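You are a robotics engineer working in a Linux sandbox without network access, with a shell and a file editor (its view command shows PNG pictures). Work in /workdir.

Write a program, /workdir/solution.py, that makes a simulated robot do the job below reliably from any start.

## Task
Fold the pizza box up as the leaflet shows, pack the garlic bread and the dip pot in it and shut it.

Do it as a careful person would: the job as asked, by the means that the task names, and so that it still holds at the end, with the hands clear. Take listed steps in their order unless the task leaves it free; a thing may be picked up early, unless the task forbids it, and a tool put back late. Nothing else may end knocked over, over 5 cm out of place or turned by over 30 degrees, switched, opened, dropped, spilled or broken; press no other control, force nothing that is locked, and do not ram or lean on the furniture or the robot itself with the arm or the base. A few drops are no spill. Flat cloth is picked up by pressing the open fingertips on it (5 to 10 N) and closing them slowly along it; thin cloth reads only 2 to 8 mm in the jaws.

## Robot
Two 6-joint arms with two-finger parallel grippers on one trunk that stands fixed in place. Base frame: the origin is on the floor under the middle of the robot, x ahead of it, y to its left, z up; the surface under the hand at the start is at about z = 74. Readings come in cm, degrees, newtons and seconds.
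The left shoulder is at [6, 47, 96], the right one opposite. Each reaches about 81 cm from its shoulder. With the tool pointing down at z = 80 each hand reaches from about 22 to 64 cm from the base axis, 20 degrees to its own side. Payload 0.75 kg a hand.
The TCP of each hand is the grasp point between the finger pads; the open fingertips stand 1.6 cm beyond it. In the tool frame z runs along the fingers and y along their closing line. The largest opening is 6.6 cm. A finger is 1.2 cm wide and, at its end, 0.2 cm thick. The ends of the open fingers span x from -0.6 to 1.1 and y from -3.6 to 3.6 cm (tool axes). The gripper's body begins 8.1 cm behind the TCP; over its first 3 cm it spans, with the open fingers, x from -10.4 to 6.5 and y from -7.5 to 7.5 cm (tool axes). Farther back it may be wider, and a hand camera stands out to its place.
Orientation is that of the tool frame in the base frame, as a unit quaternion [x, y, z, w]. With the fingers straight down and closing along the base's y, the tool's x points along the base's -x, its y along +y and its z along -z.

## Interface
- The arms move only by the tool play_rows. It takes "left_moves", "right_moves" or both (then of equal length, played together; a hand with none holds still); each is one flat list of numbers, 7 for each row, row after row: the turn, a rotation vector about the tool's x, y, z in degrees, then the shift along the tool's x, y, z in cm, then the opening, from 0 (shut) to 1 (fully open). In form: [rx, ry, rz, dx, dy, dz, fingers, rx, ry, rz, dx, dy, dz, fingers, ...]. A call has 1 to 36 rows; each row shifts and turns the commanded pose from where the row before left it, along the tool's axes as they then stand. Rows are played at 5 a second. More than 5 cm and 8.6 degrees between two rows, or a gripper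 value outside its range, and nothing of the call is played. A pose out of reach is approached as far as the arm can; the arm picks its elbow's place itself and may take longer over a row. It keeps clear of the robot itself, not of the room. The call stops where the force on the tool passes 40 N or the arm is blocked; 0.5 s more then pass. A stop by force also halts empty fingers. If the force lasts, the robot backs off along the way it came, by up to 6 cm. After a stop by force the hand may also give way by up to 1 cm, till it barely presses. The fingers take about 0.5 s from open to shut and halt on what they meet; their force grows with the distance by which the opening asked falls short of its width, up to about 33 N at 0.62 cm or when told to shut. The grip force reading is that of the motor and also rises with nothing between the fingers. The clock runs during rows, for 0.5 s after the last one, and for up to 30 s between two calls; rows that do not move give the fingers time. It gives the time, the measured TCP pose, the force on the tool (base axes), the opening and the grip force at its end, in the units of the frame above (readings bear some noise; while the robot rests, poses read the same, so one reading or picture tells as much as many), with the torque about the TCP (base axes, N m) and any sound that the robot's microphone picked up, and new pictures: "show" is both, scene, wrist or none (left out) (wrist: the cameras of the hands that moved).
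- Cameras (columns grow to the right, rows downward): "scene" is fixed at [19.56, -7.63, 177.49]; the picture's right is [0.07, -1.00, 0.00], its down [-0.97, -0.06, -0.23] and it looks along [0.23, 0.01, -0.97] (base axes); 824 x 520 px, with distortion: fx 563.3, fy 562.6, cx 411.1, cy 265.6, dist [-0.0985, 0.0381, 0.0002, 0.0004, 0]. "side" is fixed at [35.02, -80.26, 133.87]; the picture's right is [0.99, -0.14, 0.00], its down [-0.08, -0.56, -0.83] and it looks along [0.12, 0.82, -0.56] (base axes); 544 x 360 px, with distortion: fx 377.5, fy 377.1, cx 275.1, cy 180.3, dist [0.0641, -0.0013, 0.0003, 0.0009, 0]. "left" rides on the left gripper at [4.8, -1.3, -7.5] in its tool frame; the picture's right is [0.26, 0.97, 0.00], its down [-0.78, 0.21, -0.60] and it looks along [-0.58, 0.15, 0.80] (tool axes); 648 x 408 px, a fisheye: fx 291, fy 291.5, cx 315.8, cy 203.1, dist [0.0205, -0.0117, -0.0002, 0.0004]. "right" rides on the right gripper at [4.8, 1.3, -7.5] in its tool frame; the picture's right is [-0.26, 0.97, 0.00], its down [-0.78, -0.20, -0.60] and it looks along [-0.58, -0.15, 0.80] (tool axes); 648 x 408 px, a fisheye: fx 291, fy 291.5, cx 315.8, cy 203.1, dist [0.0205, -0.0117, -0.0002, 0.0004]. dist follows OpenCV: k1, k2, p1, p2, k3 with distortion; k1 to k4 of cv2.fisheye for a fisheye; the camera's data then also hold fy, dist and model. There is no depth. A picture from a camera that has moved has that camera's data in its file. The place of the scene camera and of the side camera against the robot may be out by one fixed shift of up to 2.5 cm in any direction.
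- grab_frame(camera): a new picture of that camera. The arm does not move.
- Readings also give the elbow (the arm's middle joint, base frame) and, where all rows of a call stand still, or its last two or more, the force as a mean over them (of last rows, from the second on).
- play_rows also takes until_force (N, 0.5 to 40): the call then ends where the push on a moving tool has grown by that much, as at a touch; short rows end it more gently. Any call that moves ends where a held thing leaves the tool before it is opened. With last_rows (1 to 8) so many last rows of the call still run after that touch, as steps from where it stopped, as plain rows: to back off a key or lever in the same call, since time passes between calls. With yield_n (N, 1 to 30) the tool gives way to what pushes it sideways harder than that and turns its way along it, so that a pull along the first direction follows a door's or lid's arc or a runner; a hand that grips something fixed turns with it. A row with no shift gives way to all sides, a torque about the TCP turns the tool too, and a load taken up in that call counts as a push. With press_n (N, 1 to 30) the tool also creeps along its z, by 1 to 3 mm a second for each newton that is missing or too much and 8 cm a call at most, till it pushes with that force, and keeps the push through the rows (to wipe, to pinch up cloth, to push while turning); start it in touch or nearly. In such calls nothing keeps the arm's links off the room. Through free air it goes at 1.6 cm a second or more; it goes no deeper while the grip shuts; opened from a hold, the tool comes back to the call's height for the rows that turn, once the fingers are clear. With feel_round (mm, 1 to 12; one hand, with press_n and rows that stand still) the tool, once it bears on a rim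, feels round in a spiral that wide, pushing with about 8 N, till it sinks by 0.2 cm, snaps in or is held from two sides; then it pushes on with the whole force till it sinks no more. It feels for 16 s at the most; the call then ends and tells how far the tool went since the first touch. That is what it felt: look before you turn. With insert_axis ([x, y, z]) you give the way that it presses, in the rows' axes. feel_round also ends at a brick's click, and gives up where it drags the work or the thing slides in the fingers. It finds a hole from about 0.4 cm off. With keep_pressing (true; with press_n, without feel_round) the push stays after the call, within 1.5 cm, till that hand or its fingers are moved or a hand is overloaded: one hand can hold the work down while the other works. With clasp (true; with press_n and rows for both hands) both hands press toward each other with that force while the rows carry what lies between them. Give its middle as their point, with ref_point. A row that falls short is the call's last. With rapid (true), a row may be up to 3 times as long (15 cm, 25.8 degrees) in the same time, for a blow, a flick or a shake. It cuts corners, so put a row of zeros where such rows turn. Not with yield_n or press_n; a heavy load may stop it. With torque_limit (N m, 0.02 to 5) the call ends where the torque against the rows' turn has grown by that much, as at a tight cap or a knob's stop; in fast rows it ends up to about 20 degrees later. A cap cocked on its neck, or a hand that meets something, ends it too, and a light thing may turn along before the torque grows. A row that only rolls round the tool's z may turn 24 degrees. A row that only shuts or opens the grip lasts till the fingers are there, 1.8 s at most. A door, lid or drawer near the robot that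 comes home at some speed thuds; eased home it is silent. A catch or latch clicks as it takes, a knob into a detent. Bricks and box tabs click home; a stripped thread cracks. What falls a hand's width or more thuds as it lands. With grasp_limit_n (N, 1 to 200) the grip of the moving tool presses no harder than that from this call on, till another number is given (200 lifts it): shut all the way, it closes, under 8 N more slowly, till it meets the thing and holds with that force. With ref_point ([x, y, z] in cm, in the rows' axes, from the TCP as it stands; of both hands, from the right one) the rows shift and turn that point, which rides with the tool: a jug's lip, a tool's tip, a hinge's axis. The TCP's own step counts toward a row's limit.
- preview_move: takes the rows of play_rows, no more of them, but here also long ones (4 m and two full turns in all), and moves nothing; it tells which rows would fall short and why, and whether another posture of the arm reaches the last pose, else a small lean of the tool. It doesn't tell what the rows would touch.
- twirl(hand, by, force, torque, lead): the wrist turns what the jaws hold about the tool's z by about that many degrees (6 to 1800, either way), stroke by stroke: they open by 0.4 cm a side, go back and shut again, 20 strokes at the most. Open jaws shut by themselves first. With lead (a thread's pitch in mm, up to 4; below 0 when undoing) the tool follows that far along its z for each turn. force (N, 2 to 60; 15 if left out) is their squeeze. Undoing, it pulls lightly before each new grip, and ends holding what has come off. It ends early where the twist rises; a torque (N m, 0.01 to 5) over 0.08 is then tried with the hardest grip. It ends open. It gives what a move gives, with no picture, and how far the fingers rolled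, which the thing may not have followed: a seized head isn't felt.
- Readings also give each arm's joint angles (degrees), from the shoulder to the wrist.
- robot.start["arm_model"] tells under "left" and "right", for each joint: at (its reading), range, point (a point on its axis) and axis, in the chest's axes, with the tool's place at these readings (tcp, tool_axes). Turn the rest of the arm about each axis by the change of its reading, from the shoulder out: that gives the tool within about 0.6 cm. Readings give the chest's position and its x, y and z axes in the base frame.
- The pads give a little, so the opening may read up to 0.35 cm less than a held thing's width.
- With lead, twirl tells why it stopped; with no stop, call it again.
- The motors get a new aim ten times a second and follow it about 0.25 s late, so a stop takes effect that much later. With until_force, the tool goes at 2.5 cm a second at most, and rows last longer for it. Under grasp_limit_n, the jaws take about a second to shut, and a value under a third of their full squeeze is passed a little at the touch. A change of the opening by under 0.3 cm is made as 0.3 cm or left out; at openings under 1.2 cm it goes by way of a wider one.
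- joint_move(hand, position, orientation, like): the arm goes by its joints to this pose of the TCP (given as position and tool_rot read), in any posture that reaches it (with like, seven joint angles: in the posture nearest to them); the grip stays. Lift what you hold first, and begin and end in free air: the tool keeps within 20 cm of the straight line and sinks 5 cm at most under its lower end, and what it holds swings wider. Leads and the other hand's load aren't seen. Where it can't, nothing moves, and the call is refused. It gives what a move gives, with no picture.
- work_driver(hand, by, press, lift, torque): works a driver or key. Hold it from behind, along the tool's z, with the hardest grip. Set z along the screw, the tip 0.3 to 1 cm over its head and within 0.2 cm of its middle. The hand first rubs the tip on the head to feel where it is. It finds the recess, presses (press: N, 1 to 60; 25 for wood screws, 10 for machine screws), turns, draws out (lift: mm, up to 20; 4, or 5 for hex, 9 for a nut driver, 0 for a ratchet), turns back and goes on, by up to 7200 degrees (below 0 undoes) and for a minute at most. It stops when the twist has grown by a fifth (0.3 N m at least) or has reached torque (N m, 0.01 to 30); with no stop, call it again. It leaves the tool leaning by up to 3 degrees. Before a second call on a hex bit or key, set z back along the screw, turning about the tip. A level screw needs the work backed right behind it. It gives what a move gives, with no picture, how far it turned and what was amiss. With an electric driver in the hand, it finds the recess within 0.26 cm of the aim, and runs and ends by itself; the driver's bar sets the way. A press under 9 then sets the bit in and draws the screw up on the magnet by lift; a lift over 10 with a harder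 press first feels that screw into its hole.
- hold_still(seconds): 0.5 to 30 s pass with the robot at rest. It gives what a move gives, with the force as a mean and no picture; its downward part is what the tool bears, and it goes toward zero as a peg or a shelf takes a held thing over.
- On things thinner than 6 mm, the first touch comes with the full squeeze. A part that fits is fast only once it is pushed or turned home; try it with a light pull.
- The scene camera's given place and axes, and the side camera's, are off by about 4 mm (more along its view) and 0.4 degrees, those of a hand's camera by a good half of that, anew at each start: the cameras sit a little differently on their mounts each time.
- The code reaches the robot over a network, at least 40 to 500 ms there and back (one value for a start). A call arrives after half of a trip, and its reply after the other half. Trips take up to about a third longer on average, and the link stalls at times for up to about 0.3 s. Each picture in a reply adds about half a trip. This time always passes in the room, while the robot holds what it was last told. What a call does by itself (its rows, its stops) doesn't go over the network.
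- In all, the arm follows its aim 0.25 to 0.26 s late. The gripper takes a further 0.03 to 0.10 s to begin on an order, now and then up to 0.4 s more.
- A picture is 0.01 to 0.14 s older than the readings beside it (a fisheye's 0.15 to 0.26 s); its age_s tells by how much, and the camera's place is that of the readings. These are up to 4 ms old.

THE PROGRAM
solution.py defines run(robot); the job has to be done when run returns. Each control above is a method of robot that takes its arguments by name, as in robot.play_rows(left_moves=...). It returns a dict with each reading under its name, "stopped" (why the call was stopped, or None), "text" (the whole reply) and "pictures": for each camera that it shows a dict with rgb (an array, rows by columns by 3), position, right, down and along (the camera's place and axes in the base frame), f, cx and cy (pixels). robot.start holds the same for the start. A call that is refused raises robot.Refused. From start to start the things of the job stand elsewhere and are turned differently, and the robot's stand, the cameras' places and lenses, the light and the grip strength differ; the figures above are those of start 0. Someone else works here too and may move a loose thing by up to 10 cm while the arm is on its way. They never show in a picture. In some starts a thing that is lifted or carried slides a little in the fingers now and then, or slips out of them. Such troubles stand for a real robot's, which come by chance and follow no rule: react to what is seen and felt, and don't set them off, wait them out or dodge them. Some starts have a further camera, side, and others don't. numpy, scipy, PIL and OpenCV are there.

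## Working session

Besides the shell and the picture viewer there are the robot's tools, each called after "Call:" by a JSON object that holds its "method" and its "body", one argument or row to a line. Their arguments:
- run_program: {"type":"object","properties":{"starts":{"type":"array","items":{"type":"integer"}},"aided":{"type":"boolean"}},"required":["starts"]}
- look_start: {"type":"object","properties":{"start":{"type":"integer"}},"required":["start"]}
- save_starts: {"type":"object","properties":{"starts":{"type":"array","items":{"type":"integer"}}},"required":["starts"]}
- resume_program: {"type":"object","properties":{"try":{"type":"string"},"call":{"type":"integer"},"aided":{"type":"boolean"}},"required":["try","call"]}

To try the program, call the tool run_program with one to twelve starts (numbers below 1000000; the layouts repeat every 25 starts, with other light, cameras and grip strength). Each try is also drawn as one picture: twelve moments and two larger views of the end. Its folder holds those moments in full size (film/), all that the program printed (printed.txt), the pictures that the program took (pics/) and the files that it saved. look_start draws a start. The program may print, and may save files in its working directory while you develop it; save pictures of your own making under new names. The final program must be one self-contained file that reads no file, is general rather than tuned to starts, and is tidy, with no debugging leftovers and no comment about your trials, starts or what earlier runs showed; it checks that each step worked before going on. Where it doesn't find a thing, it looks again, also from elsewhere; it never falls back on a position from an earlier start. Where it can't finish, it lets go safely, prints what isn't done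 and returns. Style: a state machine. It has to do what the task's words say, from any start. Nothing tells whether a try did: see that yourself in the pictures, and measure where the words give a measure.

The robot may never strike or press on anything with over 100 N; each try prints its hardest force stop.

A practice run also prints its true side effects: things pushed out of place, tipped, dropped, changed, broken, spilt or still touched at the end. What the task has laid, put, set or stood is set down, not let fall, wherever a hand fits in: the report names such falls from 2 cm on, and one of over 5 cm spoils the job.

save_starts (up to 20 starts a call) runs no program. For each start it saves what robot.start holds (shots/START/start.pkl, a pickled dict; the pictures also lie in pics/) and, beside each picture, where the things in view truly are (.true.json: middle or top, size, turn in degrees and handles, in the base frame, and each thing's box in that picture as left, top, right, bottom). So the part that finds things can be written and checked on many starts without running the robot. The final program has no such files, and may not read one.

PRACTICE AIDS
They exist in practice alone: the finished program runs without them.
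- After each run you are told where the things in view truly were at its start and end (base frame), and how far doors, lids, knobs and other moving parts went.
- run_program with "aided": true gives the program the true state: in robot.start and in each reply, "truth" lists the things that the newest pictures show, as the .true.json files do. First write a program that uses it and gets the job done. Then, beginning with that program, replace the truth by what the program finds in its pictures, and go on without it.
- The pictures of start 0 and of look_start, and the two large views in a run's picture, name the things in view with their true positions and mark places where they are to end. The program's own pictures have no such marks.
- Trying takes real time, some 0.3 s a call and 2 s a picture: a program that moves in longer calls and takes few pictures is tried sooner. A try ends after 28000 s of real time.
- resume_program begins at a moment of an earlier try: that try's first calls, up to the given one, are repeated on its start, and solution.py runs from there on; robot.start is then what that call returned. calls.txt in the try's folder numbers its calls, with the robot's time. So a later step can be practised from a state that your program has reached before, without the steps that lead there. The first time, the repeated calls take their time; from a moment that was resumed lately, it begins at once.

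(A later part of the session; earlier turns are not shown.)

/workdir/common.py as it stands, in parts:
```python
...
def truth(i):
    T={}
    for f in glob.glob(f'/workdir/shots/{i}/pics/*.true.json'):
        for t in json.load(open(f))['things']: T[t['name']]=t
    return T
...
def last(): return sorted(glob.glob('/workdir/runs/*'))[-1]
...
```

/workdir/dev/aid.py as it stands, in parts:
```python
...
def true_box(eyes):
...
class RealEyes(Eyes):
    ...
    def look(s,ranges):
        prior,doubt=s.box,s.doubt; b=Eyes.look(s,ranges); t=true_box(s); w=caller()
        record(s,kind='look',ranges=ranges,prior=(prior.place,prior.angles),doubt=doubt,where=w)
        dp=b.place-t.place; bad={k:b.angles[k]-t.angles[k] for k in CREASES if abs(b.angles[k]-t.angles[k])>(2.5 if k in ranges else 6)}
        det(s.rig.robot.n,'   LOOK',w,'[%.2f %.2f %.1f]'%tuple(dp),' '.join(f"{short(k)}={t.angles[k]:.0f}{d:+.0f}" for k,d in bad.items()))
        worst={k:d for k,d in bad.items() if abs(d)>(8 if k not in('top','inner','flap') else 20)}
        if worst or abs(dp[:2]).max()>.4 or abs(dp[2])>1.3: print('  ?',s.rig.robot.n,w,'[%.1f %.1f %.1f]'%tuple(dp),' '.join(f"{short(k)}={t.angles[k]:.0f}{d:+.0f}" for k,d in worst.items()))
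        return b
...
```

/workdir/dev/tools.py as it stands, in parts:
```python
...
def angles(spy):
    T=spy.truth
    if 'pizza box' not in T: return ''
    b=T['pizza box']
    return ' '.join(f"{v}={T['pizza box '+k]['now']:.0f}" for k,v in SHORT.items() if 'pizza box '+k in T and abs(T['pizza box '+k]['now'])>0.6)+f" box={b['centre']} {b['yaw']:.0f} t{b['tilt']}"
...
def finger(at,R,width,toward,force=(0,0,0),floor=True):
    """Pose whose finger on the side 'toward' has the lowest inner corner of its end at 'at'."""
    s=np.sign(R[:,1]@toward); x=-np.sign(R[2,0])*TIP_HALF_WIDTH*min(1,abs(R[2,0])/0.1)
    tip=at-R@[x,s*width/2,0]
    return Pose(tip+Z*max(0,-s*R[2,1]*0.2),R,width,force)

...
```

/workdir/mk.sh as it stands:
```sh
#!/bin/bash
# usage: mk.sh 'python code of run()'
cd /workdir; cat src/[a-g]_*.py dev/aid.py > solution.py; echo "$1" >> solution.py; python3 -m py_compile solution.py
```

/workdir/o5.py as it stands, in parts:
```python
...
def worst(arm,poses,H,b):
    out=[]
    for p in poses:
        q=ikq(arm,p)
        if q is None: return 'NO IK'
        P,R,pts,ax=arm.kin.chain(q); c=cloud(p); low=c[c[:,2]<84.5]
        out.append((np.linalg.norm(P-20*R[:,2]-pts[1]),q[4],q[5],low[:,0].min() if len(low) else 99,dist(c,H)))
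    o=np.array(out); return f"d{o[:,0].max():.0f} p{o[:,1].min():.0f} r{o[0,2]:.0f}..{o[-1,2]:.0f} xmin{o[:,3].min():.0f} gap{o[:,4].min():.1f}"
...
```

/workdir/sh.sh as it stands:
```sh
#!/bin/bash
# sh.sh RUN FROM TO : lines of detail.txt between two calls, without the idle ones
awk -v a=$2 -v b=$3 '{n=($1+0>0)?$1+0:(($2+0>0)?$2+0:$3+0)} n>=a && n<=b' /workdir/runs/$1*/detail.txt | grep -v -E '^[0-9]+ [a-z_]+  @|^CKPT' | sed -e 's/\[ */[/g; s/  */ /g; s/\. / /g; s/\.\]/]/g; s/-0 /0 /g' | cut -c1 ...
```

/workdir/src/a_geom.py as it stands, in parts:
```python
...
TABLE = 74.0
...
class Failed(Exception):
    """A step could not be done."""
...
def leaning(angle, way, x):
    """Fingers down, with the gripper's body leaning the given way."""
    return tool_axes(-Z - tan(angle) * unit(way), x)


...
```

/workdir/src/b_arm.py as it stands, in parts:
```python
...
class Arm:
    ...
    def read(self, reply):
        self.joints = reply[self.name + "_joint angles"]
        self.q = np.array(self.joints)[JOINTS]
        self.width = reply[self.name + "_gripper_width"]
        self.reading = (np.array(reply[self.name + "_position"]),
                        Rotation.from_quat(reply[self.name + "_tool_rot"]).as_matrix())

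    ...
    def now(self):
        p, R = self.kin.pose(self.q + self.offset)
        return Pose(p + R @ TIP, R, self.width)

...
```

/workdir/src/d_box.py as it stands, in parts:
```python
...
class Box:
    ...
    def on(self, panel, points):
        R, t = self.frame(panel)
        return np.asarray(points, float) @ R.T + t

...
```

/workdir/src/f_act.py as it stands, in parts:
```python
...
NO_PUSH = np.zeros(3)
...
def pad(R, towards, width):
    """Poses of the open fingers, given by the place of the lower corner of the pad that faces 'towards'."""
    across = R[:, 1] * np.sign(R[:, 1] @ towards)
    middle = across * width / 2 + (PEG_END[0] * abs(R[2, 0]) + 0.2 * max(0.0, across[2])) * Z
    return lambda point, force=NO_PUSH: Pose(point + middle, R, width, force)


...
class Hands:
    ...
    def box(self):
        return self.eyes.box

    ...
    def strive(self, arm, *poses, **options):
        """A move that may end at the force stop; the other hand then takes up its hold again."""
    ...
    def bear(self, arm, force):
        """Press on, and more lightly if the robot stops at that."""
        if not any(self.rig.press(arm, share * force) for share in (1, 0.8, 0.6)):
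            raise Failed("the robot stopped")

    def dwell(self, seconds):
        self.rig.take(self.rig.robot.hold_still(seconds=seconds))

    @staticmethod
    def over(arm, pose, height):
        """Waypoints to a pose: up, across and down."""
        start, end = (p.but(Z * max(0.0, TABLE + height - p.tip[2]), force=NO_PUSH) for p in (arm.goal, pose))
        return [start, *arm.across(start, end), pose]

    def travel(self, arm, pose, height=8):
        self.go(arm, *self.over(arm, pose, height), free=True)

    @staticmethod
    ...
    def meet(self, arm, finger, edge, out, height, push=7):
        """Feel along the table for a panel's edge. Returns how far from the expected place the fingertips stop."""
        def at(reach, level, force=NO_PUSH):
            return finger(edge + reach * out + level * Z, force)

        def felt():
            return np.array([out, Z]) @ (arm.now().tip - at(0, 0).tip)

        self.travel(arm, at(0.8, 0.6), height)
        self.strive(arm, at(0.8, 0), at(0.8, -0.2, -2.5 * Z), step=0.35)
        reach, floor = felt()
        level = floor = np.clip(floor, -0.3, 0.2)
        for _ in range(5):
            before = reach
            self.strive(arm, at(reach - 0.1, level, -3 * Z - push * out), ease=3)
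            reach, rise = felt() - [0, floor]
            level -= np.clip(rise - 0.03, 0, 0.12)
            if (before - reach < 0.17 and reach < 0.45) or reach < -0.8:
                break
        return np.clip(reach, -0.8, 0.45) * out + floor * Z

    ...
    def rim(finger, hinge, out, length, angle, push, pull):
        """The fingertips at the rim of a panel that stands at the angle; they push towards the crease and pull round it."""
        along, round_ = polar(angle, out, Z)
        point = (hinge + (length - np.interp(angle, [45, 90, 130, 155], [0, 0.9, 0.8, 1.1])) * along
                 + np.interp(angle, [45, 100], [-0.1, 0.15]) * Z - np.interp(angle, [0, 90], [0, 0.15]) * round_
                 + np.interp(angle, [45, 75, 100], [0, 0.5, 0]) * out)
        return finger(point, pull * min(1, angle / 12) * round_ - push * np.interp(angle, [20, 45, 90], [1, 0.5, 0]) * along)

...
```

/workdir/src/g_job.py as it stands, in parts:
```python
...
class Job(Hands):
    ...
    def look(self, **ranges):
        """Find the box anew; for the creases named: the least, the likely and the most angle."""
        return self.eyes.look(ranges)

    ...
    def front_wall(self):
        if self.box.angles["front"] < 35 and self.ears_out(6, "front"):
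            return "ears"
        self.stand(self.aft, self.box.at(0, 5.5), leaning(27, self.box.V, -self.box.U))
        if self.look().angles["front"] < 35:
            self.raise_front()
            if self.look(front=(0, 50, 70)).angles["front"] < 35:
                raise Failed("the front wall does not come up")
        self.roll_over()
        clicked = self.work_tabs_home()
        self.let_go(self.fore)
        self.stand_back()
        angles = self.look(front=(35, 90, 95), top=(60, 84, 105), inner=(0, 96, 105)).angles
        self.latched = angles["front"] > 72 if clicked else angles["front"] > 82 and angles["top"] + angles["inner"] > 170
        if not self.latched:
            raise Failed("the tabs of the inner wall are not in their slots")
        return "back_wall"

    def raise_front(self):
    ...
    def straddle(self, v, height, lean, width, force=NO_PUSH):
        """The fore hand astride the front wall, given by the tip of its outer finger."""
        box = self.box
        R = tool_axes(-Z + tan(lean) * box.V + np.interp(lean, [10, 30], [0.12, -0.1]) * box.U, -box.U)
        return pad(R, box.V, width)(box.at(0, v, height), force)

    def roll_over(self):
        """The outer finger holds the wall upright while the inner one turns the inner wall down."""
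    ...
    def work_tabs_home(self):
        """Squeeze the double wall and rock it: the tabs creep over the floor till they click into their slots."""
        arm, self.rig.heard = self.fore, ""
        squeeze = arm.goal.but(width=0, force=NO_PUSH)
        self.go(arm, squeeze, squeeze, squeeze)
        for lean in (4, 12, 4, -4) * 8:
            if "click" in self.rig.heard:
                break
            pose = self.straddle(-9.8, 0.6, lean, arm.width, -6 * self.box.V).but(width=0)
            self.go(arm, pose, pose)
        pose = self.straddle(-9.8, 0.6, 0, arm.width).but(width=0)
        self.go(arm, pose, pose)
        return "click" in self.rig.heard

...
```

```bash
cd /workdir && for r in 113_start13 113_start11 113_start14 113_start16 112_start15; do echo == $r; grep -E "work_tabs|roll_over|click" runs/$r/detail.txt | tail -n 9 | sed -e 's/\[ */[/g; s/  */ /g' | cut -c1-130; done
```

```text
== 113_start13
632 work_tabs_home r[-0.1 -0.2 -0.1] F25 d49p46 w2.2 top=90 inner=72 @35.3,3.7,-1
633 work_tabs_home r[-0.1 -0.4 -0.1] F22 d46p36 w1.4 top=71 inner=103 @35.3,3.7,-1
634 work_tabs_home r[-0.1 -0.2 0.1] F20 d48p46 w1.3 @35.2,3.6,-1
635 work_tabs_home r[-0.1 -0.3 0.1] F25 d51p58 w0.9 front=90 inner=109 ns=88 @35.2,3.6,-1
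636 work_tabs_home r[-0.1 -0. -0. ] F31 d48p45 w0.9 @35.2,3.6,-1
637 work_tabs_home r[-0.3 -0.1 -0.2] F31 d46p35 w1.3 inner=107 @35.1,3.4,-1
 SOUND 638 heard: click, click
638 work_tabs_home r[-0.2 -0.7 -0.2] F27 d48p46 w0.9 top=81 inner=100 @35.0,3.2,-1
639 work_tabs_home r[-0.2 -0.5 -0.2] F30 d49p51 w0.8 @35.0,3.2,-1
== 113_start11
355 work_tabs_home l[0.5 -0.1 0.5] F20 d49p48 w2.0 front=89 top=91 inner=70 @35.5,-3.9,180
356 work_tabs_home l[0.5 -0.3 0.4] F12 d47p38 w1.4 top=72 inner=100 @35.5,-3.9,180
357 work_tabs_home l[0.5 -0. 0.6] F20 d49p47 w1.3 @35.5,-3.9,180
358 work_tabs_home l[0.5 -0.2 0.6] F20 d51p59 w0.9 front=90 inner=109 ns=89 @35.5,-3.9,180
359 work_tabs_home l[0.5 0.1 0.5] F25 d48p47 w0.9 @35.5,-3.9,180
360 work_tabs_home l[0.4 0.1 0.3] F27 d46p37 w1.2 top=71 @35.4,-3.8,180
 SOUND 361 heard: click, click
361 work_tabs_home l[0.4 -0.4 0.3] F23 d49p48 w0.8 top=82 inner=98 @35.3,-3.6,180
362 work_tabs_home l[0.4 -0.2 0.4] F25 d49p52 w0.8 top=84 inner=96 @35.3,-3.6,180
== 113_start14
303 roll_over l[-0.2 0.1 -0.2] F21 d50p54 w4.2 top=99 inner=24 nfe=92 ffe=90 @35.4,-3.3,182
307 roll_over l[0. -0. -0.1] F13 d50p52 w2.5 inner=56 nfe=90 @35.4,-3.3,182
308 roll_over l[0. 0.2 0.1] F15 d50p52 w3.2 top=97 inner=55 @35.4,-3.3,182
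309 work_tabs_home l[0.1 -0.2 -0. ] F21 d50p52 w2.3 front=89 top=89 inner=74 @35.5,-3.4,181
310 work_tabs_home l[0.1 -0.5 -0.1] F23 d48p46 w1.0 top=70 inner=109 @35.5,-3.4,181
311 work_tabs_home l[-0.1 -0.1 -0.2] F26 d46p35 w1.3 @35.2,-3.0,181
 SOUND 312 heard: click, click
312 work_tabs_home l[-0.1 -0.6 -0.1] F25 d48p46 w0.8 top=81 inner=99 @35.1,-2.8,181
313 work_tabs_home l[-0.1 -0.3 -0.1] F28 d49p50 w0.8 front=90 @35.1,-2.9,181
== 113_start16
332 roll_over l[-0.1 -0.1 -0.1] F24 d51p54 w4.1 top=99 inner=21 ns=91 nfe=94 fs=91 ffe=94 @35.1,-3.5,180
333 roll_over l[0.1 0. 0.3] F13 d50p52 w2.8 inner=47 nfe=93 @35.1,-3.6,180
334 roll_over l[0.3 -0. 0.4] F22 d50p50 w2.6 top=98 inner=59 nfe=91 ffe=91 @35.1,-3.6,180
335 work_tabs_home l[0.3 -0.1 0.3] F16 d50p50 w2.4 front=89 inner=62 nfe=90 ffe=90 @35.2,-3.7,180
336 work_tabs_home l[0.3 -0.4 0.3] F17 d49p45 w1.4 top=73 inner=98 @35.2,-3.7,180
337 work_tabs_home l[0.3 -0.1 0.2] F28 d46p34 w1.2 top=70 inner=108 ns=90 @35.1,-3.6,180
 SOUND 338 heard: click, click
338 work_tabs_home l[0.1 -0.3 0.2] F18 d48p44 w0.9 top=81 inner=99 @35.0,-3.4,180
339 work_tabs_home l[0.2 -0.1 0.3] F23 d49p48 w0.8 @35.0,-3.4,180
== 112_start15
298 work_tabs_home l[0.4 -0.4 0.2] F20 d49p48 w2.2 top=91 inner=70 @35.7,-3.5,180
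299 work_tabs_home l[0.4 -0.6 0.1] F21 d46p39 w1.4 top=71 inner=102 @35.7,-3.5,180
300 work_tabs_home l[0.4 -0.4 0.3] F20 d48p48 w1.2 inner=104 @35.7,-3.5,180
301 work_tabs_home l[0.3 -0.5 0.3] F23 d51p59 w0.9 top=75 ns=89 @35.7,-3.5,180
302 work_tabs_home l[0.4 -0.3 0.1] F24 d48p47 w0.9 @35.7,-3.5,180
303 work_tabs_home l[0.2 -0.2 0. ] F29 d46p37 w1.3 @35.6,-3.4,180
 SOUND 304 heard: click, click
304 work_tabs_home l[0.2 -0.8 0. ] F25 d48p48 w0.8 top=82 inner=99 @35.5,-3.3,180
305 work_tabs_home l[0.2 -0.6 0.1] F28 d49p53 w0.8 @35.5,-3.3,180
```

```bash
cd /workdir && python3 - <<'E'
def sub(p,old,new):
    s=open(p).read(); assert old in s,(p,old); open(p,'w').write(s.replace(old,new,1))
g='src/g_job.py'
sub(g,'''        if self.look().angles["front"] < 35:
            self.raise_front()
            if self.look(front=(0, 50, 70)).angles["front"] < 35:
                raise Failed("the front wall does not come up")
        self.roll_over()
        clicked = self.work_tabs_home()
''','''        if self.look().angles["front"] < 35:
            self.raise_front()
            if self.look(front=(0, 50, 70)).angles["front"] < 35:
                raise Failed("the front wall does not come up")
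        rolled, self.rig.heard = self.box.angles["front"] > 72, ""
        if rolled:
            self.travel(self.fore, self.straddle(-10.2, 0.6, 0, 4))
        else:
            self.roll_over()
        clicked = self.work_tabs_home()
''')
sub(g,'''        angles = self.look(front=(35, 90, 95), top=(60, 84, 105), inner=(0, 96, 105)).angles
        self.latched = angles["front"] > 72 if clicked else angles["front"] > 82 and angles["top"] + angles["inner"] > 170
''','''        upright = self.look(front=(35, 90, 95), top=(60, 84, 105), inner=(0, 96, 105)).angles["front"] > 72
        self.latched = upright and (clicked or rolled)
''')
sub(g,'''        arm, self.rig.heard = self.fore, ""
        squeeze''','''        arm = self.fore
        squeeze''')
sub('dev/aid.py',"if worst or abs(dp[:2]).max()>.4","worst={k:d for k,d in worst.items() if not(s.rig.robot.truth['pizza box front wall']['now']>80 and 'front ear' in k)}\n        if worst or abs(dp[:2]).max()>.4")
E
./mk.sh 'def run(robot):
    fresh(robot).run()'
```

```text
(no output)
```

Call:
{"method": "run_program", "body": {
  "starts": [0,1,2],
  "aided": true
}}

```text
start 0: the program ran to its end; ended at 1136 s after 672 calls; force stops 0; side effects: none; picture: runs/120_start0/film.png
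truly, at the start (base frame, cm): pizza box middle [40.5, -10.1, 74.1], turned 8.0 degrees; garlic bread middle [51.2, 33.2, 75.2], turned 118.0 degrees; pizza box inside top [40.5, -9.9, 74.3], turned 8.0 degrees; dip pot middle [52.6, -38.2, 75.1], turned -71.0 degrees; pizza box lid middle [37.2, 13.4, 74.1], turned to 0.0 degrees (shut 90.0, open 0.0); pizza box left front ear middle [30.7, -23.8, 74.1], turned to -0.0 degrees (shut 90.0, open 0.0); pizza box back wall middle [38.8, 1.9, 74.1], turned to -0.0 degrees (shut 90.0, open 0.0); pizza box left lid wing middle [26.6, 12.3, 74.1], turned to 0.0 degrees (shut 90.0, open 0.0); pizza box front wall middle [42.2, -22.1, 74.1], turned to -0.0 degrees (shut 90.0, open 0.0); pizza box wall top middle [42.6, -24.9, 74.1], turned to -0.0 degrees (shut 90.0, open 0.0); pizza box inner wall middle [43.0, -27.6, 74.1], turned to 0.0 degrees (shut 90.0, open 0.0); pizza box left back ear middle [27.3, 0.3, 74.1], turned to 0.0 degrees (shut 90.0, open 0.0); pizza box left side middle [29.0, -11.7, 74.1], turned to 0.0 degrees (shut 90.0, open 0.0); pizza box right lid wing middle [47.7, 15.2, 74.1], turned to 0.0 degrees (shut 90.0, open 0.0); pizza box lid flap middle [35.7, 24.5, 74.1], turned to 0.0 degrees (shut 90.0, open 0.0); pizza box right back ear middle [50.3, 3.5, 74.1], turned to 0.0 degrees (shut 90.0, open 0.0)
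truly, at the end (base frame, cm): pizza box middle [37.7, -0.7, 74.1], turned 4.0 degrees; pizza box inside top [37.7, -0.5, 74.3], turned 4.0 degrees; pizza box wall top middle [38.3, -10.0, 79.0], turned to 92.7 degrees (shut 90.0, open 0.0); pizza box front wall middle [38.4, -10.3, 76.6], turned to 89.4 degrees (shut 90.0, open 0.0); pizza box inner wall middle [38.3, -9.6, 76.6], turned to 86.7 degrees (shut 90.0, open 0.0); pizza box lid flap middle [38.3, -9.2, 76.4], turned to 85.0 degrees (shut 90.0, open 0.0); pizza box back wall middle [37.1, 9.1, 76.6], turned to 87.6 degrees (shut 90.0, open 0.0); pizza box left side middle [28.6, -1.3, 76.6], turned to 89.6 degrees (shut 90.0, open 0.0); pizza box left lid wing middle [29.4, -0.8, 76.8], turned to 100.8 degrees (shut 90.0, open 0.0); pizza box lid middle [37.7, 0.0, 78.7], turned to 94.4 degrees (shut 90.0, open 0.0); pizza box right side middle [46.8, -0.1, 76.6], turned to 91.3 degrees (shut 90.0, open 0.0)
truly, parts that move: pizza box lid turns from 90 (shut) to 0 (open) degrees: 0 at the start, -0.4 to 94.5 on the way, 94.4 at the end; pizza box left front ear turns from 90 (shut) to 0 (open) degrees: -0 at the start, -27.8 to 146.6 on the way, 89.6 at the end; pizza box back wall turns from 90 (shut) to 0 (open) degrees: -0 at the start, -1.2 to 90.5 on the way, 87.6 at the end; pizza box left lid wing turns from 90 (shut) to 0 (open) degrees: 0 at the start, 0 to 172 on the way, 100.8 at the end; pizza box front wall turns from 90 (shut) to 0 (open) degrees: -0 at the start, -0 to 90.9 on the way, 89.4 at the end; pizza box wall top turns from 90 (shut) to 0 (open) degrees: -0 at the start, -0.6 to 124.9 on the way, 92.7 at the end; pizza box inner wall turns from 90 (shut) to 0 (open) degrees: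 0 at the start, -1.4 to 108.8 on the way, 86.7 at the end; pizza box left back ear turns from 90 (shut) to 0 (open) degrees: 0 at the start, -27.9 to 150.9 on the way, 89.4 at the end
position 42 42,-10,-13 40,-9,-14 39,-8,-18 | 
sides 65 p1 p11 p16 S p0 p0 p0 p0 p0 S | ns=86 nfe=-12 nbe=-6 fs=90 ffe=-30 fbe=-30
ears 206 F F F F | nfe=86 nbe=89 ffe=83 fbe=90
hook 282 p1 p1 p2 p1 p1 p2 p6 S | front=9 top=72
front_wall 398  | front=90 top=83 inner=96 ffe=90
back_wall 438 p4 | back=30 lid=7
wings 466 F F | back=0 nw=46 fw=47
crease_wings 516 S S | top=91 inner=88 nw=102 fw=102
back_wall 560  | back=20
flap 579 F | back=14 flap=57
pack 594  | 
shut 633  | back=88 lid=94 flap=85
The box is folded, packed and shut.

start 1: the program ran to its end; ended at 981 s after 643 calls; force stops 0; side effects: none; picture: runs/120_start1/film.png
truly, at the start (base frame, cm): pizza box middle [38.6, -1.4, 74.1], turned 7.0 degrees; garlic bread middle [56.6, 39.3, 75.2], turned 115.0 degrees; pizza box inside top [38.5, -1.2, 74.3], turned 7.0 degrees; dip pot middle [41.4, -38.5, 75.1], turned 73.0 degrees; pizza box back wall middle [37.0, 10.6, 74.1], turned to -0.0 degrees (shut 90.0, open 0.0); pizza box left back ear middle [25.5, 9.0, 74.1], turned to 0.0 degrees (shut 90.0, open 0.0); pizza box lid middle [35.5, 22.1, 74.1], turned to 0.0 degrees (shut 90.0, open 0.0); pizza box left lid wing middle [24.9, 21.1, 74.1], turned to 0.0 degrees (shut 90.0, open 0.0); pizza box right back ear middle [48.5, 12.1, 74.1], turned to 0.0 degrees (shut 90.0, open 0.0); pizza box left side middle [27.0, -2.9, 74.1], turned to 0.0 degrees (shut 90.0, open 0.0); pizza box left front ear middle [28.7, -15.1, 74.1], turned to -0.0 degrees (shut 90.0, open 0.0); pizza box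 right lid wing middle [46.0, 23.8, 74.1], turned to 0.0 degrees (shut 90.0, open 0.0); pizza box front wall middle [40.1, -13.4, 74.1], turned to -0.0 degrees (shut 90.0, open 0.0); pizza box wall top middle [40.5, -16.2, 74.1], turned to -0.0 degrees (shut 90.0, open 0.0); pizza box inner wall middle [40.9, -18.9, 74.1], turned to 0.0 degrees (shut 90.0, open 0.0); pizza box right side middle [50.1, 0.1, 74.1], turned to 0.0 degrees (shut 90.0, open 0.0)
truly, at the end (base frame, cm): pizza box middle [38.1, -1.4, 74.1], turned 3.0 degrees; pizza box inside top [38.1, -1.2, 74.3], turned 3.0 degrees; pizza box wall top middle [38.6, -10.7, 79.0], turned to 93.7 degrees (shut 90.0, open 0.0); pizza box front wall middle [38.6, -11.1, 76.6], turned to 89.4 degrees (shut 90.0, open 0.0); pizza box inner wall middle [38.6, -10.4, 76.6], turned to 85.5 degrees (shut 90.0, open 0.0); pizza box left side middle [29.0, -1.9, 76.6], turned to 90.4 degrees (shut 90.0, open 0.0); pizza box back wall middle [37.6, 8.3, 76.6], turned to 87.6 degrees (shut 90.0, open 0.0); pizza box left lid wing middle [29.7, -1.4, 76.8], turned to 99.9 degrees (shut 90.0, open 0.0); pizza box lid middle [38.0, -0.7, 78.7], turned to 94.4 degrees (shut 90.0, open 0.0); pizza box right lid wing middle [46.4, -0.5, 76.8], turned to 101.1 degrees (shut 90.0, open 0.0); pizza box right side middle [47.2, -0.9, 76.6], turned to 90.7 degrees (shut 90.0, open 0.0)
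truly, parts that move: pizza box back wall turns from 90 (shut) to 0 (open) degrees: -0 at the start, -1 to 90.5 on the way, 87.6 at the end; pizza box left back ear turns from 90 (shut) to 0 (open) degrees: 0 at the start, -38.5 to 152.1 on the way, 89.5 at the end; pizza box lid turns from 90 (shut) to 0 (open) degrees: 0 at the start, -0.2 to 94.5 on the way, 94.4 at the end; pizza box left lid wing turns from 90 (shut) to 0 (open) degrees: 0 at the start, 0 to 170.7 on the way, 99.9 at the end; pizza box right back ear turns from 90 (shut) to 0 (open) degrees: 0 at the start, -49.2 to 153.7 on the way, 90.1 at the end; pizza box left side turns from 90 (shut) to 0 (open) degrees: 0 at the start, 0 to 150 on the way, 90.4 at the end; pizza box left front ear turns from 90 (shut) to 0 (open) degrees: -0 at the start, -41.9 to 145.8 on the way, 89.6 at the end; pizza box right lid wing turns from 90 (shut) to 0 (open) degrees: 0 at the start, 0 to 172 on the way, 101.1 at the end
position 54 41,-8,-12 41,-8,-15 39,-8,-18 | 
  ? 122 fold_side [0.1 -0.0 0.3] fs=17+10
sides 77 p1 p12 p17 S p0 p0 p0 S | ns=88 nfe=-20 nbe=-17 fs=88 ffe=-22 fbe=-22
ears 188 F F F F | nfe=85 nbe=89 ffe=85 fbe=90
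hook 264 p2 p5 p6 S | front=9 top=69
front_wall 339  | front=90 top=82 inner=97
back_wall 385 p4 | back=28
wings 416 F F | back=0 nw=50 fw=47
crease_wings 463 S S | top=92 inner=87 nw=101 fw=102
back_wall 507  | back=20
flap 529 F | back=14 flap=58
pack 547  | 
  ? 631 tuck [0.1 0.3 -0.0] back=88+8 lid=94-11
shut 603  | back=88 lid=94 flap=85
The box is folded, packed and shut.

start 2: the program ran to its end; ended at 1212 s after 724 calls; force stops 0; side effects: none; picture: runs/120_start2/film.png
truly, at the start (base frame, cm): pizza box middle [45.0, 5.6, 74.1], turned 171.0 degrees; garlic bread middle [62.2, 31.6, 75.2], turned -174.0 degrees; pizza box inside top [45.0, 5.4, 74.3], turned 171.0 degrees; dip pot middle [26.2, -38.0, 75.1], turned 29.0 degrees; pizza box right lid wing middle [30.9, -16.6, 74.1], turned to 0.0 degrees (shut 90.0, open 0.0); pizza box right back ear middle [31.8, -4.6, 74.1], turned to 0.0 degrees (shut 90.0, open 0.0); pizza box lid middle [41.5, -17.9, 74.1], turned to 0.0 degrees (shut 90.0, open 0.0); pizza box back wall middle [43.2, -6.4, 74.1], turned to -0.0 degrees (shut 90.0, open 0.0); pizza box right side middle [33.5, 7.3, 74.1], turned to 0.0 degrees (shut 90.0, open 0.0); pizza box lid flap middle [39.8, -28.9, 74.1], turned to 0.0 degrees (shut 90.0, open 0.0); pizza box left lid wing middle [51.9, -19.8, 74.1], turned to 0.0 degrees (shut 90.0, open 0.0); pizza box left back ear middle [54.7, -8.1, 74.1], turned to 0.0 degrees (shut 90.0, open 0.0)
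truly, at the end (base frame, cm): pizza box middle [38.3, -0.5, 74.1], turned 175.0 degrees; pizza box inside top [38.3, -0.7, 74.3], turned 175.0 degrees; pizza box wall top middle [39.1, 8.8, 79.0], turned to 92.5 degrees (shut 90.0, open 0.0); pizza box front wall middle [39.2, 9.1, 76.6], turned to 89.4 degrees (shut 90.0, open 0.0); pizza box inner wall middle [39.1, 8.4, 76.6], turned to 86.8 degrees (shut 90.0, open 0.0); pizza box lid flap middle [39.1, 7.9, 76.4], turned to 85.2 degrees (shut 90.0, open 0.0); pizza box back wall middle [37.4, -10.3, 76.6], turned to 87.6 degrees (shut 90.0, open 0.0); pizza box right side middle [29.2, 0.3, 76.6], turned to 89.9 degrees (shut 90.0, open 0.0); pizza box right lid wing middle [29.9, -0.2, 76.8], turned to 100.7 degrees (shut 90.0, open 0.0); pizza box lid middle [38.2, -1.2, 78.7], turned to 94.5 degrees (shut 90.0, open 0.0); pizza box left side middle [47.4, -1.4, 76.6], turned to 89.6 degrees (shut 90.0, open 0.0)
truly, parts that move: pizza box right lid wing turns from 90 (shut) to 0 (open) degrees: 0 at the start, 0 to 172 on the way, 100.7 at the end; pizza box right back ear turns from 90 (shut) to 0 (open) degrees: 0 at the start, -28.1 to 153.1 on the way, 90.3 at the end; pizza box lid turns from 90 (shut) to 0 (open) degrees: 0 at the start, -0.6 to 94.5 on the way, 94.5 at the end; pizza box back wall turns from 90 (shut) to 0 (open) degrees: -0 at the start, -1.5 to 90.6 on the way, 87.6 at the end; pizza box right side turns from 90 (shut) to 0 (open) degrees: 0 at the start, 0 to 147 on the way, 89.9 at the end; pizza box lid flap turns from 90 (shut) to 0 (open) degrees: 0 at the start, 0 to 103.4 on the way, 85.2 at the end; pizza box left lid wing turns from 90 (shut) to 0 (open) degrees: 0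 at the start, 0 to 172 on the way, 101.9 at the end; pizza box left back ear turns from 90 (shut) to 0 (open) degrees: 0 at the start, -44.7 to 152.2 on the way, 90.1 at the end
position 52 43,9,192 40,9,196 39,8,198 | 
sides 75 p2 p14 p22 S p0 p0 p0 p0 S | ns=86 nfe=-13 nbe=-6 fs=87 ffe=-20 fbe=-20
ears 192 F F F F | nfe=83 nbe=90 ffe=84 fbe=84
hook 268 p0 p0 p0 p0 p0 p0 p0 p5 | 
Setback in creasing the top of the front wall: an end of the blank does not come off the table.
hook 366 p6 S | front=9 top=67 inner=5
front_wall 420  | front=90 top=83 inner=96 nfe=90 ffe=90
back_wall 463 p4 | back=29 lid=7 fbe=89
wings 492 F F | back=0 nw=48 fw=50
crease_wings 545 S S | top=91 inner=88 nw=102 fw=102
back_wall 589  | back=20
flap 608 F | back=14 flap=57
pack 626  | 
shut 666  | back=88 lid=94 flap=85
The box is folded, packed and shut.
```

```bash
cd /workdir && ./sh.sh 120_start0 120 206 | grep -v -E "^[0-9]+ (sweep|dwelt)" | cut -c1-120 | head -60; ./sh.sh 120_start2 275 345 | cut -c1-120 | head -50
```

```text
126 LOOK fold_side [0.03 -0.06 0.1] 
130 LOOK slide_to [0.03 -0.06 0.1] 
132 stand r[0.2 0.3 0.2] F8 d50p48 @38.5,-7.5,-19
137 LOOK fold_side [0.04 -0.08 0.1] 
139 meet l[-0.5 0.1 0.3] F29 d44p33 r[0.1 0 -0.1] F24 d50p48 @38.5,-7.5,-19
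140 meet l[1 0.3 0.1] F13 d44p31 r[0 0 -0.1] F25 d50p48 @38.5,-7.5,-19
141 meet l[-0.1 0.2 0 ] F31 d44p33 r[0.1 0 -0.1] F24 d50p48 @38.5,-7.5,-19
143 pry l[0.1 0 -0.1] F17 d43p34 r[-0.1 0 0 ] F31 d50p48 ns=2 @38.5,-7.5,-19
148 LOOK fold_side [0.01 -0.10 0.1] 
150 meet l[-0.1 -0.1 0.3] F27 d44p33 r[0 -0.1 0 ] F28 d50p47 @38.5,-7.6,-19
151 meet l[0.5 0.2 0 ] F11 d44p32 r[0 0 0] F27 d50p47 @38.5,-7.6,-19
152 meet l[-0.1 0.1 0 ] F31 d44p33 r[0 -0.1 0 ] F27 d50p47 @38.5,-7.6,-19
154 pry l[0.1 0 -0.2] F18 d43p34 r[0 0 -0] F30 d49p46 @38.5,-7.6,-18
159 LOOK fold_side [-0.01 -0.04 -0.0] 
161 meet l[0 -0.2 0.3] F18 d44p33 r[0 0 0] F25 d49p46 @38.5,-7.6,-18
162 meet l[0.4 0.1 0.1] F7 d44p33 r[0 0 0] F25 d49p46 @38.5,-7.6,-18
163 meet l[-0.1 0 0.2] F29 d44p33 r[0.1 0 0 ] F25 d49p46 @38.5,-7.6,-18
165 pry l[0.2 0 -0.3] F18 d43p35 r[-0.1 0 0 ] F28 d49p46 @38.5,-7.6,-18
170 LOOK fold_side [-0.00 -0.06 0.0] 
172 meet l[0.2 -0.3 0.3] F13 d44p32 r[0.1 0 0 ] F25 d49p46 @38.5,-7.6,-18
173 meet l[0.1 0 0 ] F8 d44p32 r[0.1 0 0 ] F25 d49p46 @38.5,-7.6,-18
174 meet l[-0.1 0 0 ] F21 d44p33 r[0.1 0 0 ] F25 d49p46 @38.5,-7.6,-18
176 pry l[-0.1 0.1 -0.2] F16 d43p34 r[-0.1 0 0 ] F25 d49p46 ns=8 @38.5,-7.6,-18
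181 LOOK fold_side [-0.00 -0.09 0.0] 
183 meet l[-0.1 -0.2 0.3] F26 d44p33 r[0 0 0] F24 d49p46 @38.5,-7.6,-18
184 meet l[0.4 -0.2 0.1] F9 d44p32 r[0 0 0] F23 d49p46 @38.5,-7.6,-18
185 meet l[-0.1 -0.1 0.1] F26 d44p33 r[0 0 0] F24 d49p46 @38.5,-7.6,-18
186 meet l[-0.1 -0.2 0.1] F26 d44p33 r[0 0 0] F24 d49p46 @38.5,-7.6,-18
188 pry l[0.1 -0.1 -0.2] F18 d43p34 r[0 0 -0] F28 d49p46 ns=14 @38.5,-7.7,-18
193 LOOK fold_side [0.01 -0.02 -0.0] 
195 meet l[-0.4 0 0.2] F20 d40p32 r[0 0 0] F24 d49p46 @38.5,-7.7,-18
196 meet l[0.4 0.1 0.1] F12 d40p30 r[0 0 0] F25 d49p46 @38.5,-7.7,-18
197 meet l[0.2 0.1 0.1] F25 d41p31 r[0 0 0] F24 d49p46 @38.5,-7.7,-18
198 meet l[-0.1 0.1 0.1] F28 d41p32 r[0 0 0] F24 d49p46 @38.5,-7.7,-18
206 LOOK fold_side [0.01 -0.04 -0.1] 
276 LOOK hook [-0.01 -0.09 0.4] 
278 stand r[-0.2 0.3 0.1] F27 d46p33 @35.6,-2.1,180
283 LOOK loosen [0.04 -0.05 0.4] 
285 meet l[-0.2 -0.1 0.2] F19 d39p31 w3.3 r[0 0 -0] F23 d46p32 @35.6,-2.1,180
286 meet l[0 0.8 0.4] F10 d39p31 w3.2 r[0 0 -0] F24 d46p32 @35.6,-2.1,180
287 meet l[0.2 0.7 0.4] F24 d40p32 w3.3 r[0 0 -0.1] F23 d46p32 @35.6,-2.1,180
288 pry l[0 0.3 0.1] F17 d40p41 w3.2 r[0 0 -0.1] F23 d46p32 @35.6,-2.1,180
292 LOOK loosen [0.03 0.01 0.4] 
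294 meet l[0 -0.1 0.2] F17 d39p31 w3.2 r[0 0 0] F21 d46p32 @35.6,-2.1,180
295 meet l[0 0.8 0.5] F9 d39p31 w3.2 r[0 0 0] F23 d46p32 @35.6,-2.1,180
296 meet l[0.3 0.8 0.5] F22 d40p31 w3.3 r[0 0 0] F22 d46p32 @35.6,-2.1,180
297 pry l[-0.1 0.4 0.3] F19 d39p41 w3.2 r[0 0 0] F22 d46p32 @35.6,-2.1,180
301 LOOK loosen [0.03 0.00 0.3] 
303 meet l[-0.2 0 0.2] F15 d39p31 w3.2 r[0 0 0] F21 d46p32 @35.6,-2.1,180
304 meet l[0.1 0.8 0.5] F10 d39p31 w3.2 r[0 0 0] F23 d46p32 @35.6,-2.1,180
305 meet l[0 0.6 0.5] F16 d40p31 w3.2 r[0 0 -0] F23 d46p32 @35.6,-2.1,180
306 pry l[0 0.3 0.4] F18 d39p41 w3.2 r[0 0 -0] F23 d46p32 @35.6,-2.1,180
310 LOOK loosen [0.03 -0.01 0.3] 
312 meet l[-0.2 0.1 0.1] F19 d39p31 w3.2 r[0 0 -0] F21 d46p32 @35.6,-2.1,180
313 meet l[0.1 1 0.6] F9 d39p31 w3.2 r[0 0 -0] F24 d46p32 @35.6,-2.1,180
314 meet l[0 0.8 0.5] F17 d40p31 w3.2 r[0 0 -0] F22 d46p32 @35.6,-2.1,180
315 pry l[0 0.2 0.3] F18 d39p41 w3.2 r[0 0.1 0 ] F23 d46p32 @35.6,-2.1,180
319 LOOK loosen [0.03 -0.00 0.3] 
321 meet l[-0.2 0 0.2] F17 d39p31 w3.2 r[0 0 -0] F22 d46p32 @35.6,-2.1,180
322 meet l[0.1 0.8 0.5] F8 d39p31 w3.2 r[0 0 -0] F23 d46p32 @35.6,-2.1,180
323 meet l[0.1 0.9 0.5] F20 d40p31 w3.3 r[0 0 -0] F23 d46p32 @35.6,-2.1,180
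324 pry l[0 0.2 0.1] F18 d39p41 w3.2 r[0 0 -0] F22 d46p32 @35.6,-2.1,180
328 LOOK loosen [0.03 -0.01 0.3] 
330 meet l[-0.5 -0.2 0.1] F32 d39p31 w3.3 r[0 0 -0] F20 d46p32 @35.6,-2.1,180
331 meet l[-0.2 0.7 0.3] F9 d39p31 w3.2 r[0 0 -0] F23 d46p32 @35.6,-2.1,180
332 meet l[0.1 0.7 0.5] F21 d39p31 w3.3 r[0 0 -0] F22 d46p32 @35.6,-2.1,180
333 meet l[0.3 0.5 0.6] F23 d40p32 w3.3 r[0 0 -0] F23 d46p32 @35.6,-2.1,180
334 pry l[0.4 0.2 0.5] F17 d40p41 w3.2 r[0 0.1 0 ] F23 d46p32 @35.6,-2.1,180
338 LOOK loosen [0.04 -0.02 0.3] 
340 meet l[0.1 -0.1 0.2] F19 d39p31 w3.2 r[0 0.1 0 ] F21 d46p32 @35.6,-2.1,180
341 meet l[0.1 0.7 0.4] F10 d39p31 w3.2 r[0 0.1 0 ] F25 d46p32 @35.6,-2.1,180
342 meet l[0.1 0.8 0.4] F19 d40p31 w3.2 r[0 0.1 0 ] F23 d46p32 @35.6,-2.1,180
343 pry l[-0.1 0.3 0.1] F17 d39p41 w3.2 r[0 0.1 0 ] F23 d46p32 @35.6,-2.1,180
```

```bash
cd /workdir && python3 - <<'E'
p='src/f_act.py'; s=open(p).read()
a=s.index('        self.travel(arm, at(0.8, 0.6), height)'); b=s.index('    @staticmethod\n    def rim(')
s=s[:a]+'''        self.travel(arm, at(1.3, 0.6), height)
        self.strive(arm, at(1.3, 0), at(1.3, -0.2, -2.5 * Z), step=0.35)
        reach, floor = felt()
        level = floor = np.clip(floor, -0.3, 0.2)
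        for _ in range(7):
            before = reach
            self.strive(arm, at(reach - 0.1, level, -3 * Z - push * out), ease=3)
            reach, rise = felt() - [0, floor]
            stalled = before - reach < 0.17
            if (stalled and reach < 0.45) or reach < -0.8:
                break
            level += 0.08 if stalled else -np.clip(rise - 0.05, 0, 0.4)
        return np.clip(reach, -0.8, 0.45) * out + floor * Z

'''+s[b:]
open(p,'w').write(s)
E
cat > dev/exp_pry.py <<'E'
def exp_pry(j,arm,v,variants,n=5):
    way=np.sign(v); F=lambda:np.linalg.norm(j.rig.robot.last[arm.name+"_contact_force"])
    for name,tilt,w,push in variants:
        res=[]
        for k in range(n):
            box=j.look(); out=way*box.V; edge=box.at(0,v); finger=pad(leaning(tilt,out,-box.U),-out,w)
            def at(reach,level,force=NO_PUSH): return finger(edge+reach*out+level*Z,force)
            trace=[]; S=j.strive
            def st(*a,**k):
                r=S(*a,**k); e=np.array([out,Z])@(arm.now().tip-at(0,0).tip); trace.append("%.1f/%.0f"%(e[0],100*e[1])+("" if r else "!")); return r
            try:
                j.strive=st; m=j.meet(arm,finger,edge,out,2 if res else 8,push); del j.strive; r,floor=m@out,m[2]; f=F()
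                j.strive(arm,*[at(r,floor,s*(-2*Z-8*out)) for s in(.7,1)],at(r,floor+.7,-8*out+.5*Z),at(r-.05,floor+1.2,-8*out+Z),step=1.25)
                b=true_box(j.eyes); h=b.on("inner" if v<0 else "flap",[0,v,0])[2]-TABLE
                j.strive(arm,at(r,.6,-8*out),at(r+1.5,1))
                res.append("\n   "+" ".join(trace)+" F%.0f h%.1f"%(f,h))
            except Failed as e: res.append(str(e)[:20])
        print(name,*res)
E
./mk.sh "$(cat dev/exp_pry.py)"'
def run(robot):
    j=load(robot,"120_start2","hook"); j.tries=[]
    j.haul(j.aft, j.side_grip(j.aft, 1, 2), j.station(35.5, 2.5, 0)); j.let_go(j.aft); box=j.look()
    j.stand(j.aft, box.at(0, 0), leaning(25, box.V, -box.U), 17)
    exp_pry(j,j.fore,-19.97,(("A",14,3.2,7),("B",8,5,7),("B5",8,5,4.5),("H",5,6.4,6)),4)
'
```

```text
(no output)
```

Call:
{"method": "resume_program", "body": {
  "try": "runs/120_start2",
  "call": 268,
  "aided": true
}}

```text
start 2: the program ran to its end; ended at 699 s after 202 calls; force stops 0; side effects: pizza box is still touched; picture: runs/121_start2/film.png
truly, at the start (base frame, cm): pizza box middle [45.0, 5.6, 74.1], turned 171.0 degrees; garlic bread middle [62.2, 31.6, 75.2], turned -174.0 degrees; pizza box inside top [45.0, 5.4, 74.3], turned 171.0 degrees; dip pot middle [26.2, -38.0, 75.1], turned 29.0 degrees; pizza box right lid wing middle [30.9, -16.6, 74.1], turned to 0.0 degrees (shut 90.0, open 0.0); pizza box right back ear middle [31.8, -4.6, 74.1], turned to 0.0 degrees (shut 90.0, open 0.0); pizza box lid middle [41.5, -17.9, 74.1], turned to 0.0 degrees (shut 90.0, open 0.0); pizza box back wall middle [43.2, -6.4, 74.1], turned to -0.0 degrees (shut 90.0, open 0.0); pizza box right side middle [33.5, 7.3, 74.1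], turned to 0.0 degrees (shut 90.0, open 0.0); pizza box lid flap middle [39.8, -28.9, 74.1], turned to 0.0 degrees (shut 90.0, open 0.0); pizza box left lid wing middle [51.9, -19.8, 74.1], turned to 0.0 degrees (shut 90.0, open 0.0); pizza box left back ear middle [54.7, -8.1, 74.1], turned to 0.0 degrees (shut 90.0, open 0.0)
truly, at the end (base frame, cm): pizza box middle [35.5, -2.4, 74.1], turned 178.0 degrees; garlic bread middle [56.9, 48.9, 75.2], turned 180.0 degrees; pizza box inside top [35.5, -2.6, 74.3], turned 178.0 degrees; dip pot middle [56.2, -49.4, 75.1], turned -123.0 degrees; pizza box inner wall middle [36.0, 15.3, 74.3], turned to 1.0 degrees (shut 90.0, open 0.0); pizza box wall top middle [36.0, 12.5, 74.2], turned to 0.9 degrees (shut 90.0, open 0.0); pizza box front wall middle [35.9, 9.7, 74.2], turned to 0.1 degrees (shut 90.0, open 0.0); pizza box right side middle [26.2, -2.1, 76.6], turned to 86.3 degrees (shut 90.0, open 0.0); pizza box left side middle [44.8, -2.7, 76.6], turned to 87.9 degrees (shut 90.0, open 0.0); pizza box right back ear middle [28.7, -11.5, 76.8], turned to 89.9 degrees (shut 90.0, open 0.0); pizza box left front ear middle [42.1, 7.1, 76.7], turned to 83.7 degrees (shut 90.0, open 0.0); pizza box left back ear middle [41.8, -12.2, 76.7], turned to 83.6 degrees (shut 90.0, open 0.0); pizza box back wall middle [35.2, -14.5, 74.1], turned to 0.0 degrees (shut 90.0, open 0.0); pizza box right front ear middle [29.4, 7.5, 76.8], turned to 83.2 degrees (shut 90.0, open 0.0); pizza box lid middle [34.9, -26.1, 74.1], turned to -0.0 degrees (shut 90.0, open 0.0); pizza box right lid wing middle [24.2, -26.1, 74.2], turned to 0.1 degrees (shut 90.0, open 0.0)
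truly, parts that move: pizza box right lid wing turns from 90 (shut) to 0 (open) degrees: 0 at the start, 0 to 0.1 on the way, 0.1 at the end; pizza box right back ear turns from 90 (shut) to 0 (open) degrees: 0 at the start, -28.1 to 153.1 on the way, 89.9 at the end; pizza box lid turns from 90 (shut) to 0 (open) degrees: 0 at the start, -0.6 to 0.7 on the way, -0 at the end; pizza box back wall turns from 90 (shut) to 0 (open) degrees: -0 at the start, -1.5 to 1.2 on the way, 0 at the end; pizza box right side turns from 90 (shut) to 0 (open) degrees: 0 at the start, 0 to 147 on the way, 86.3 at the end; pizza box lid flap turns from 90 (shut) to 0 (open) degrees: 0 at the start, 0 to 0.1 on the way, 0.1 at the end; pizza box left lid wing turns from 90 (shut) to 0 (open) degrees: 0 at the start, 0 to 0.3 on the way, 0.3 at the end; pizza box left back ear turns from 90 (shut) to 0 (open) degrees: 0 at the start, -44.7 to 152.2 on the way, 83.6 at the end
A 
   1.5/-0 1.0/6 0.3/5 -0.1/-3 -0.2/2 F32 h1.5 
   1.0/2 0.3/20 -0.1/5 -0.2/-2 F25 h1.7 
   1.4/1 0.6/24 -0.1/15 -0.2/-1 F27 h1.5 
   1.1/-0 0.4/20 -0.1/-0 -0.2/3 F30 h1.6
B 
   1.5/-7 1.0/5 0.5/-3 0.4/-2 F29 h1.6 
   1.5/-6 0.7/18 -0.1/3 -0.2/3 F33 h1.7 
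   1.3/-6 0.6/32 -0.0/1 -0.1/2 F36 h1.8 
   1.1/-1 0.5/4 0.1/3 -0.2/2 -0.3/4 F25 h1.5
B5 
   1.3/-7 1.1/0 0.7/-0 0.7/2 0.2/14 -0.2/2 -0.2/-1 F28 h1.3 
   1.3/-2 0.9/4 0.5/3 0.5/2 -0.1/14 -0.2/3 F28 h1.5 
   1.1/-1 1.1/-3 0.5/18 0.3/-1 0.2/1 F25 h1.8 
   1.2/2 0.8/19 0.5/-1 0.5/2 0.1/18 -0.2/5 -0.2/-3 F25 h1.4
H 
   1.6/-2 1.1/1 0.8/-0 0.8/2 0.7/2 0.7/-2 0.1/25 -0.1/1 F22 h1.3 
   1.3/-2 0.6/14 0.2/3 0.2/1 F28 h1.8 
   1.3/2 0.6/27 0.0/7 -0.1/5 F27 h1.8 
   1.4/-1 0.9/18 0.4/7 0.3/6 F28 h1.7
```

```bash
cd /workdir; ./mk.sh 'def run(robot):
    fresh(robot).run()'
```

```text
(no output)
```

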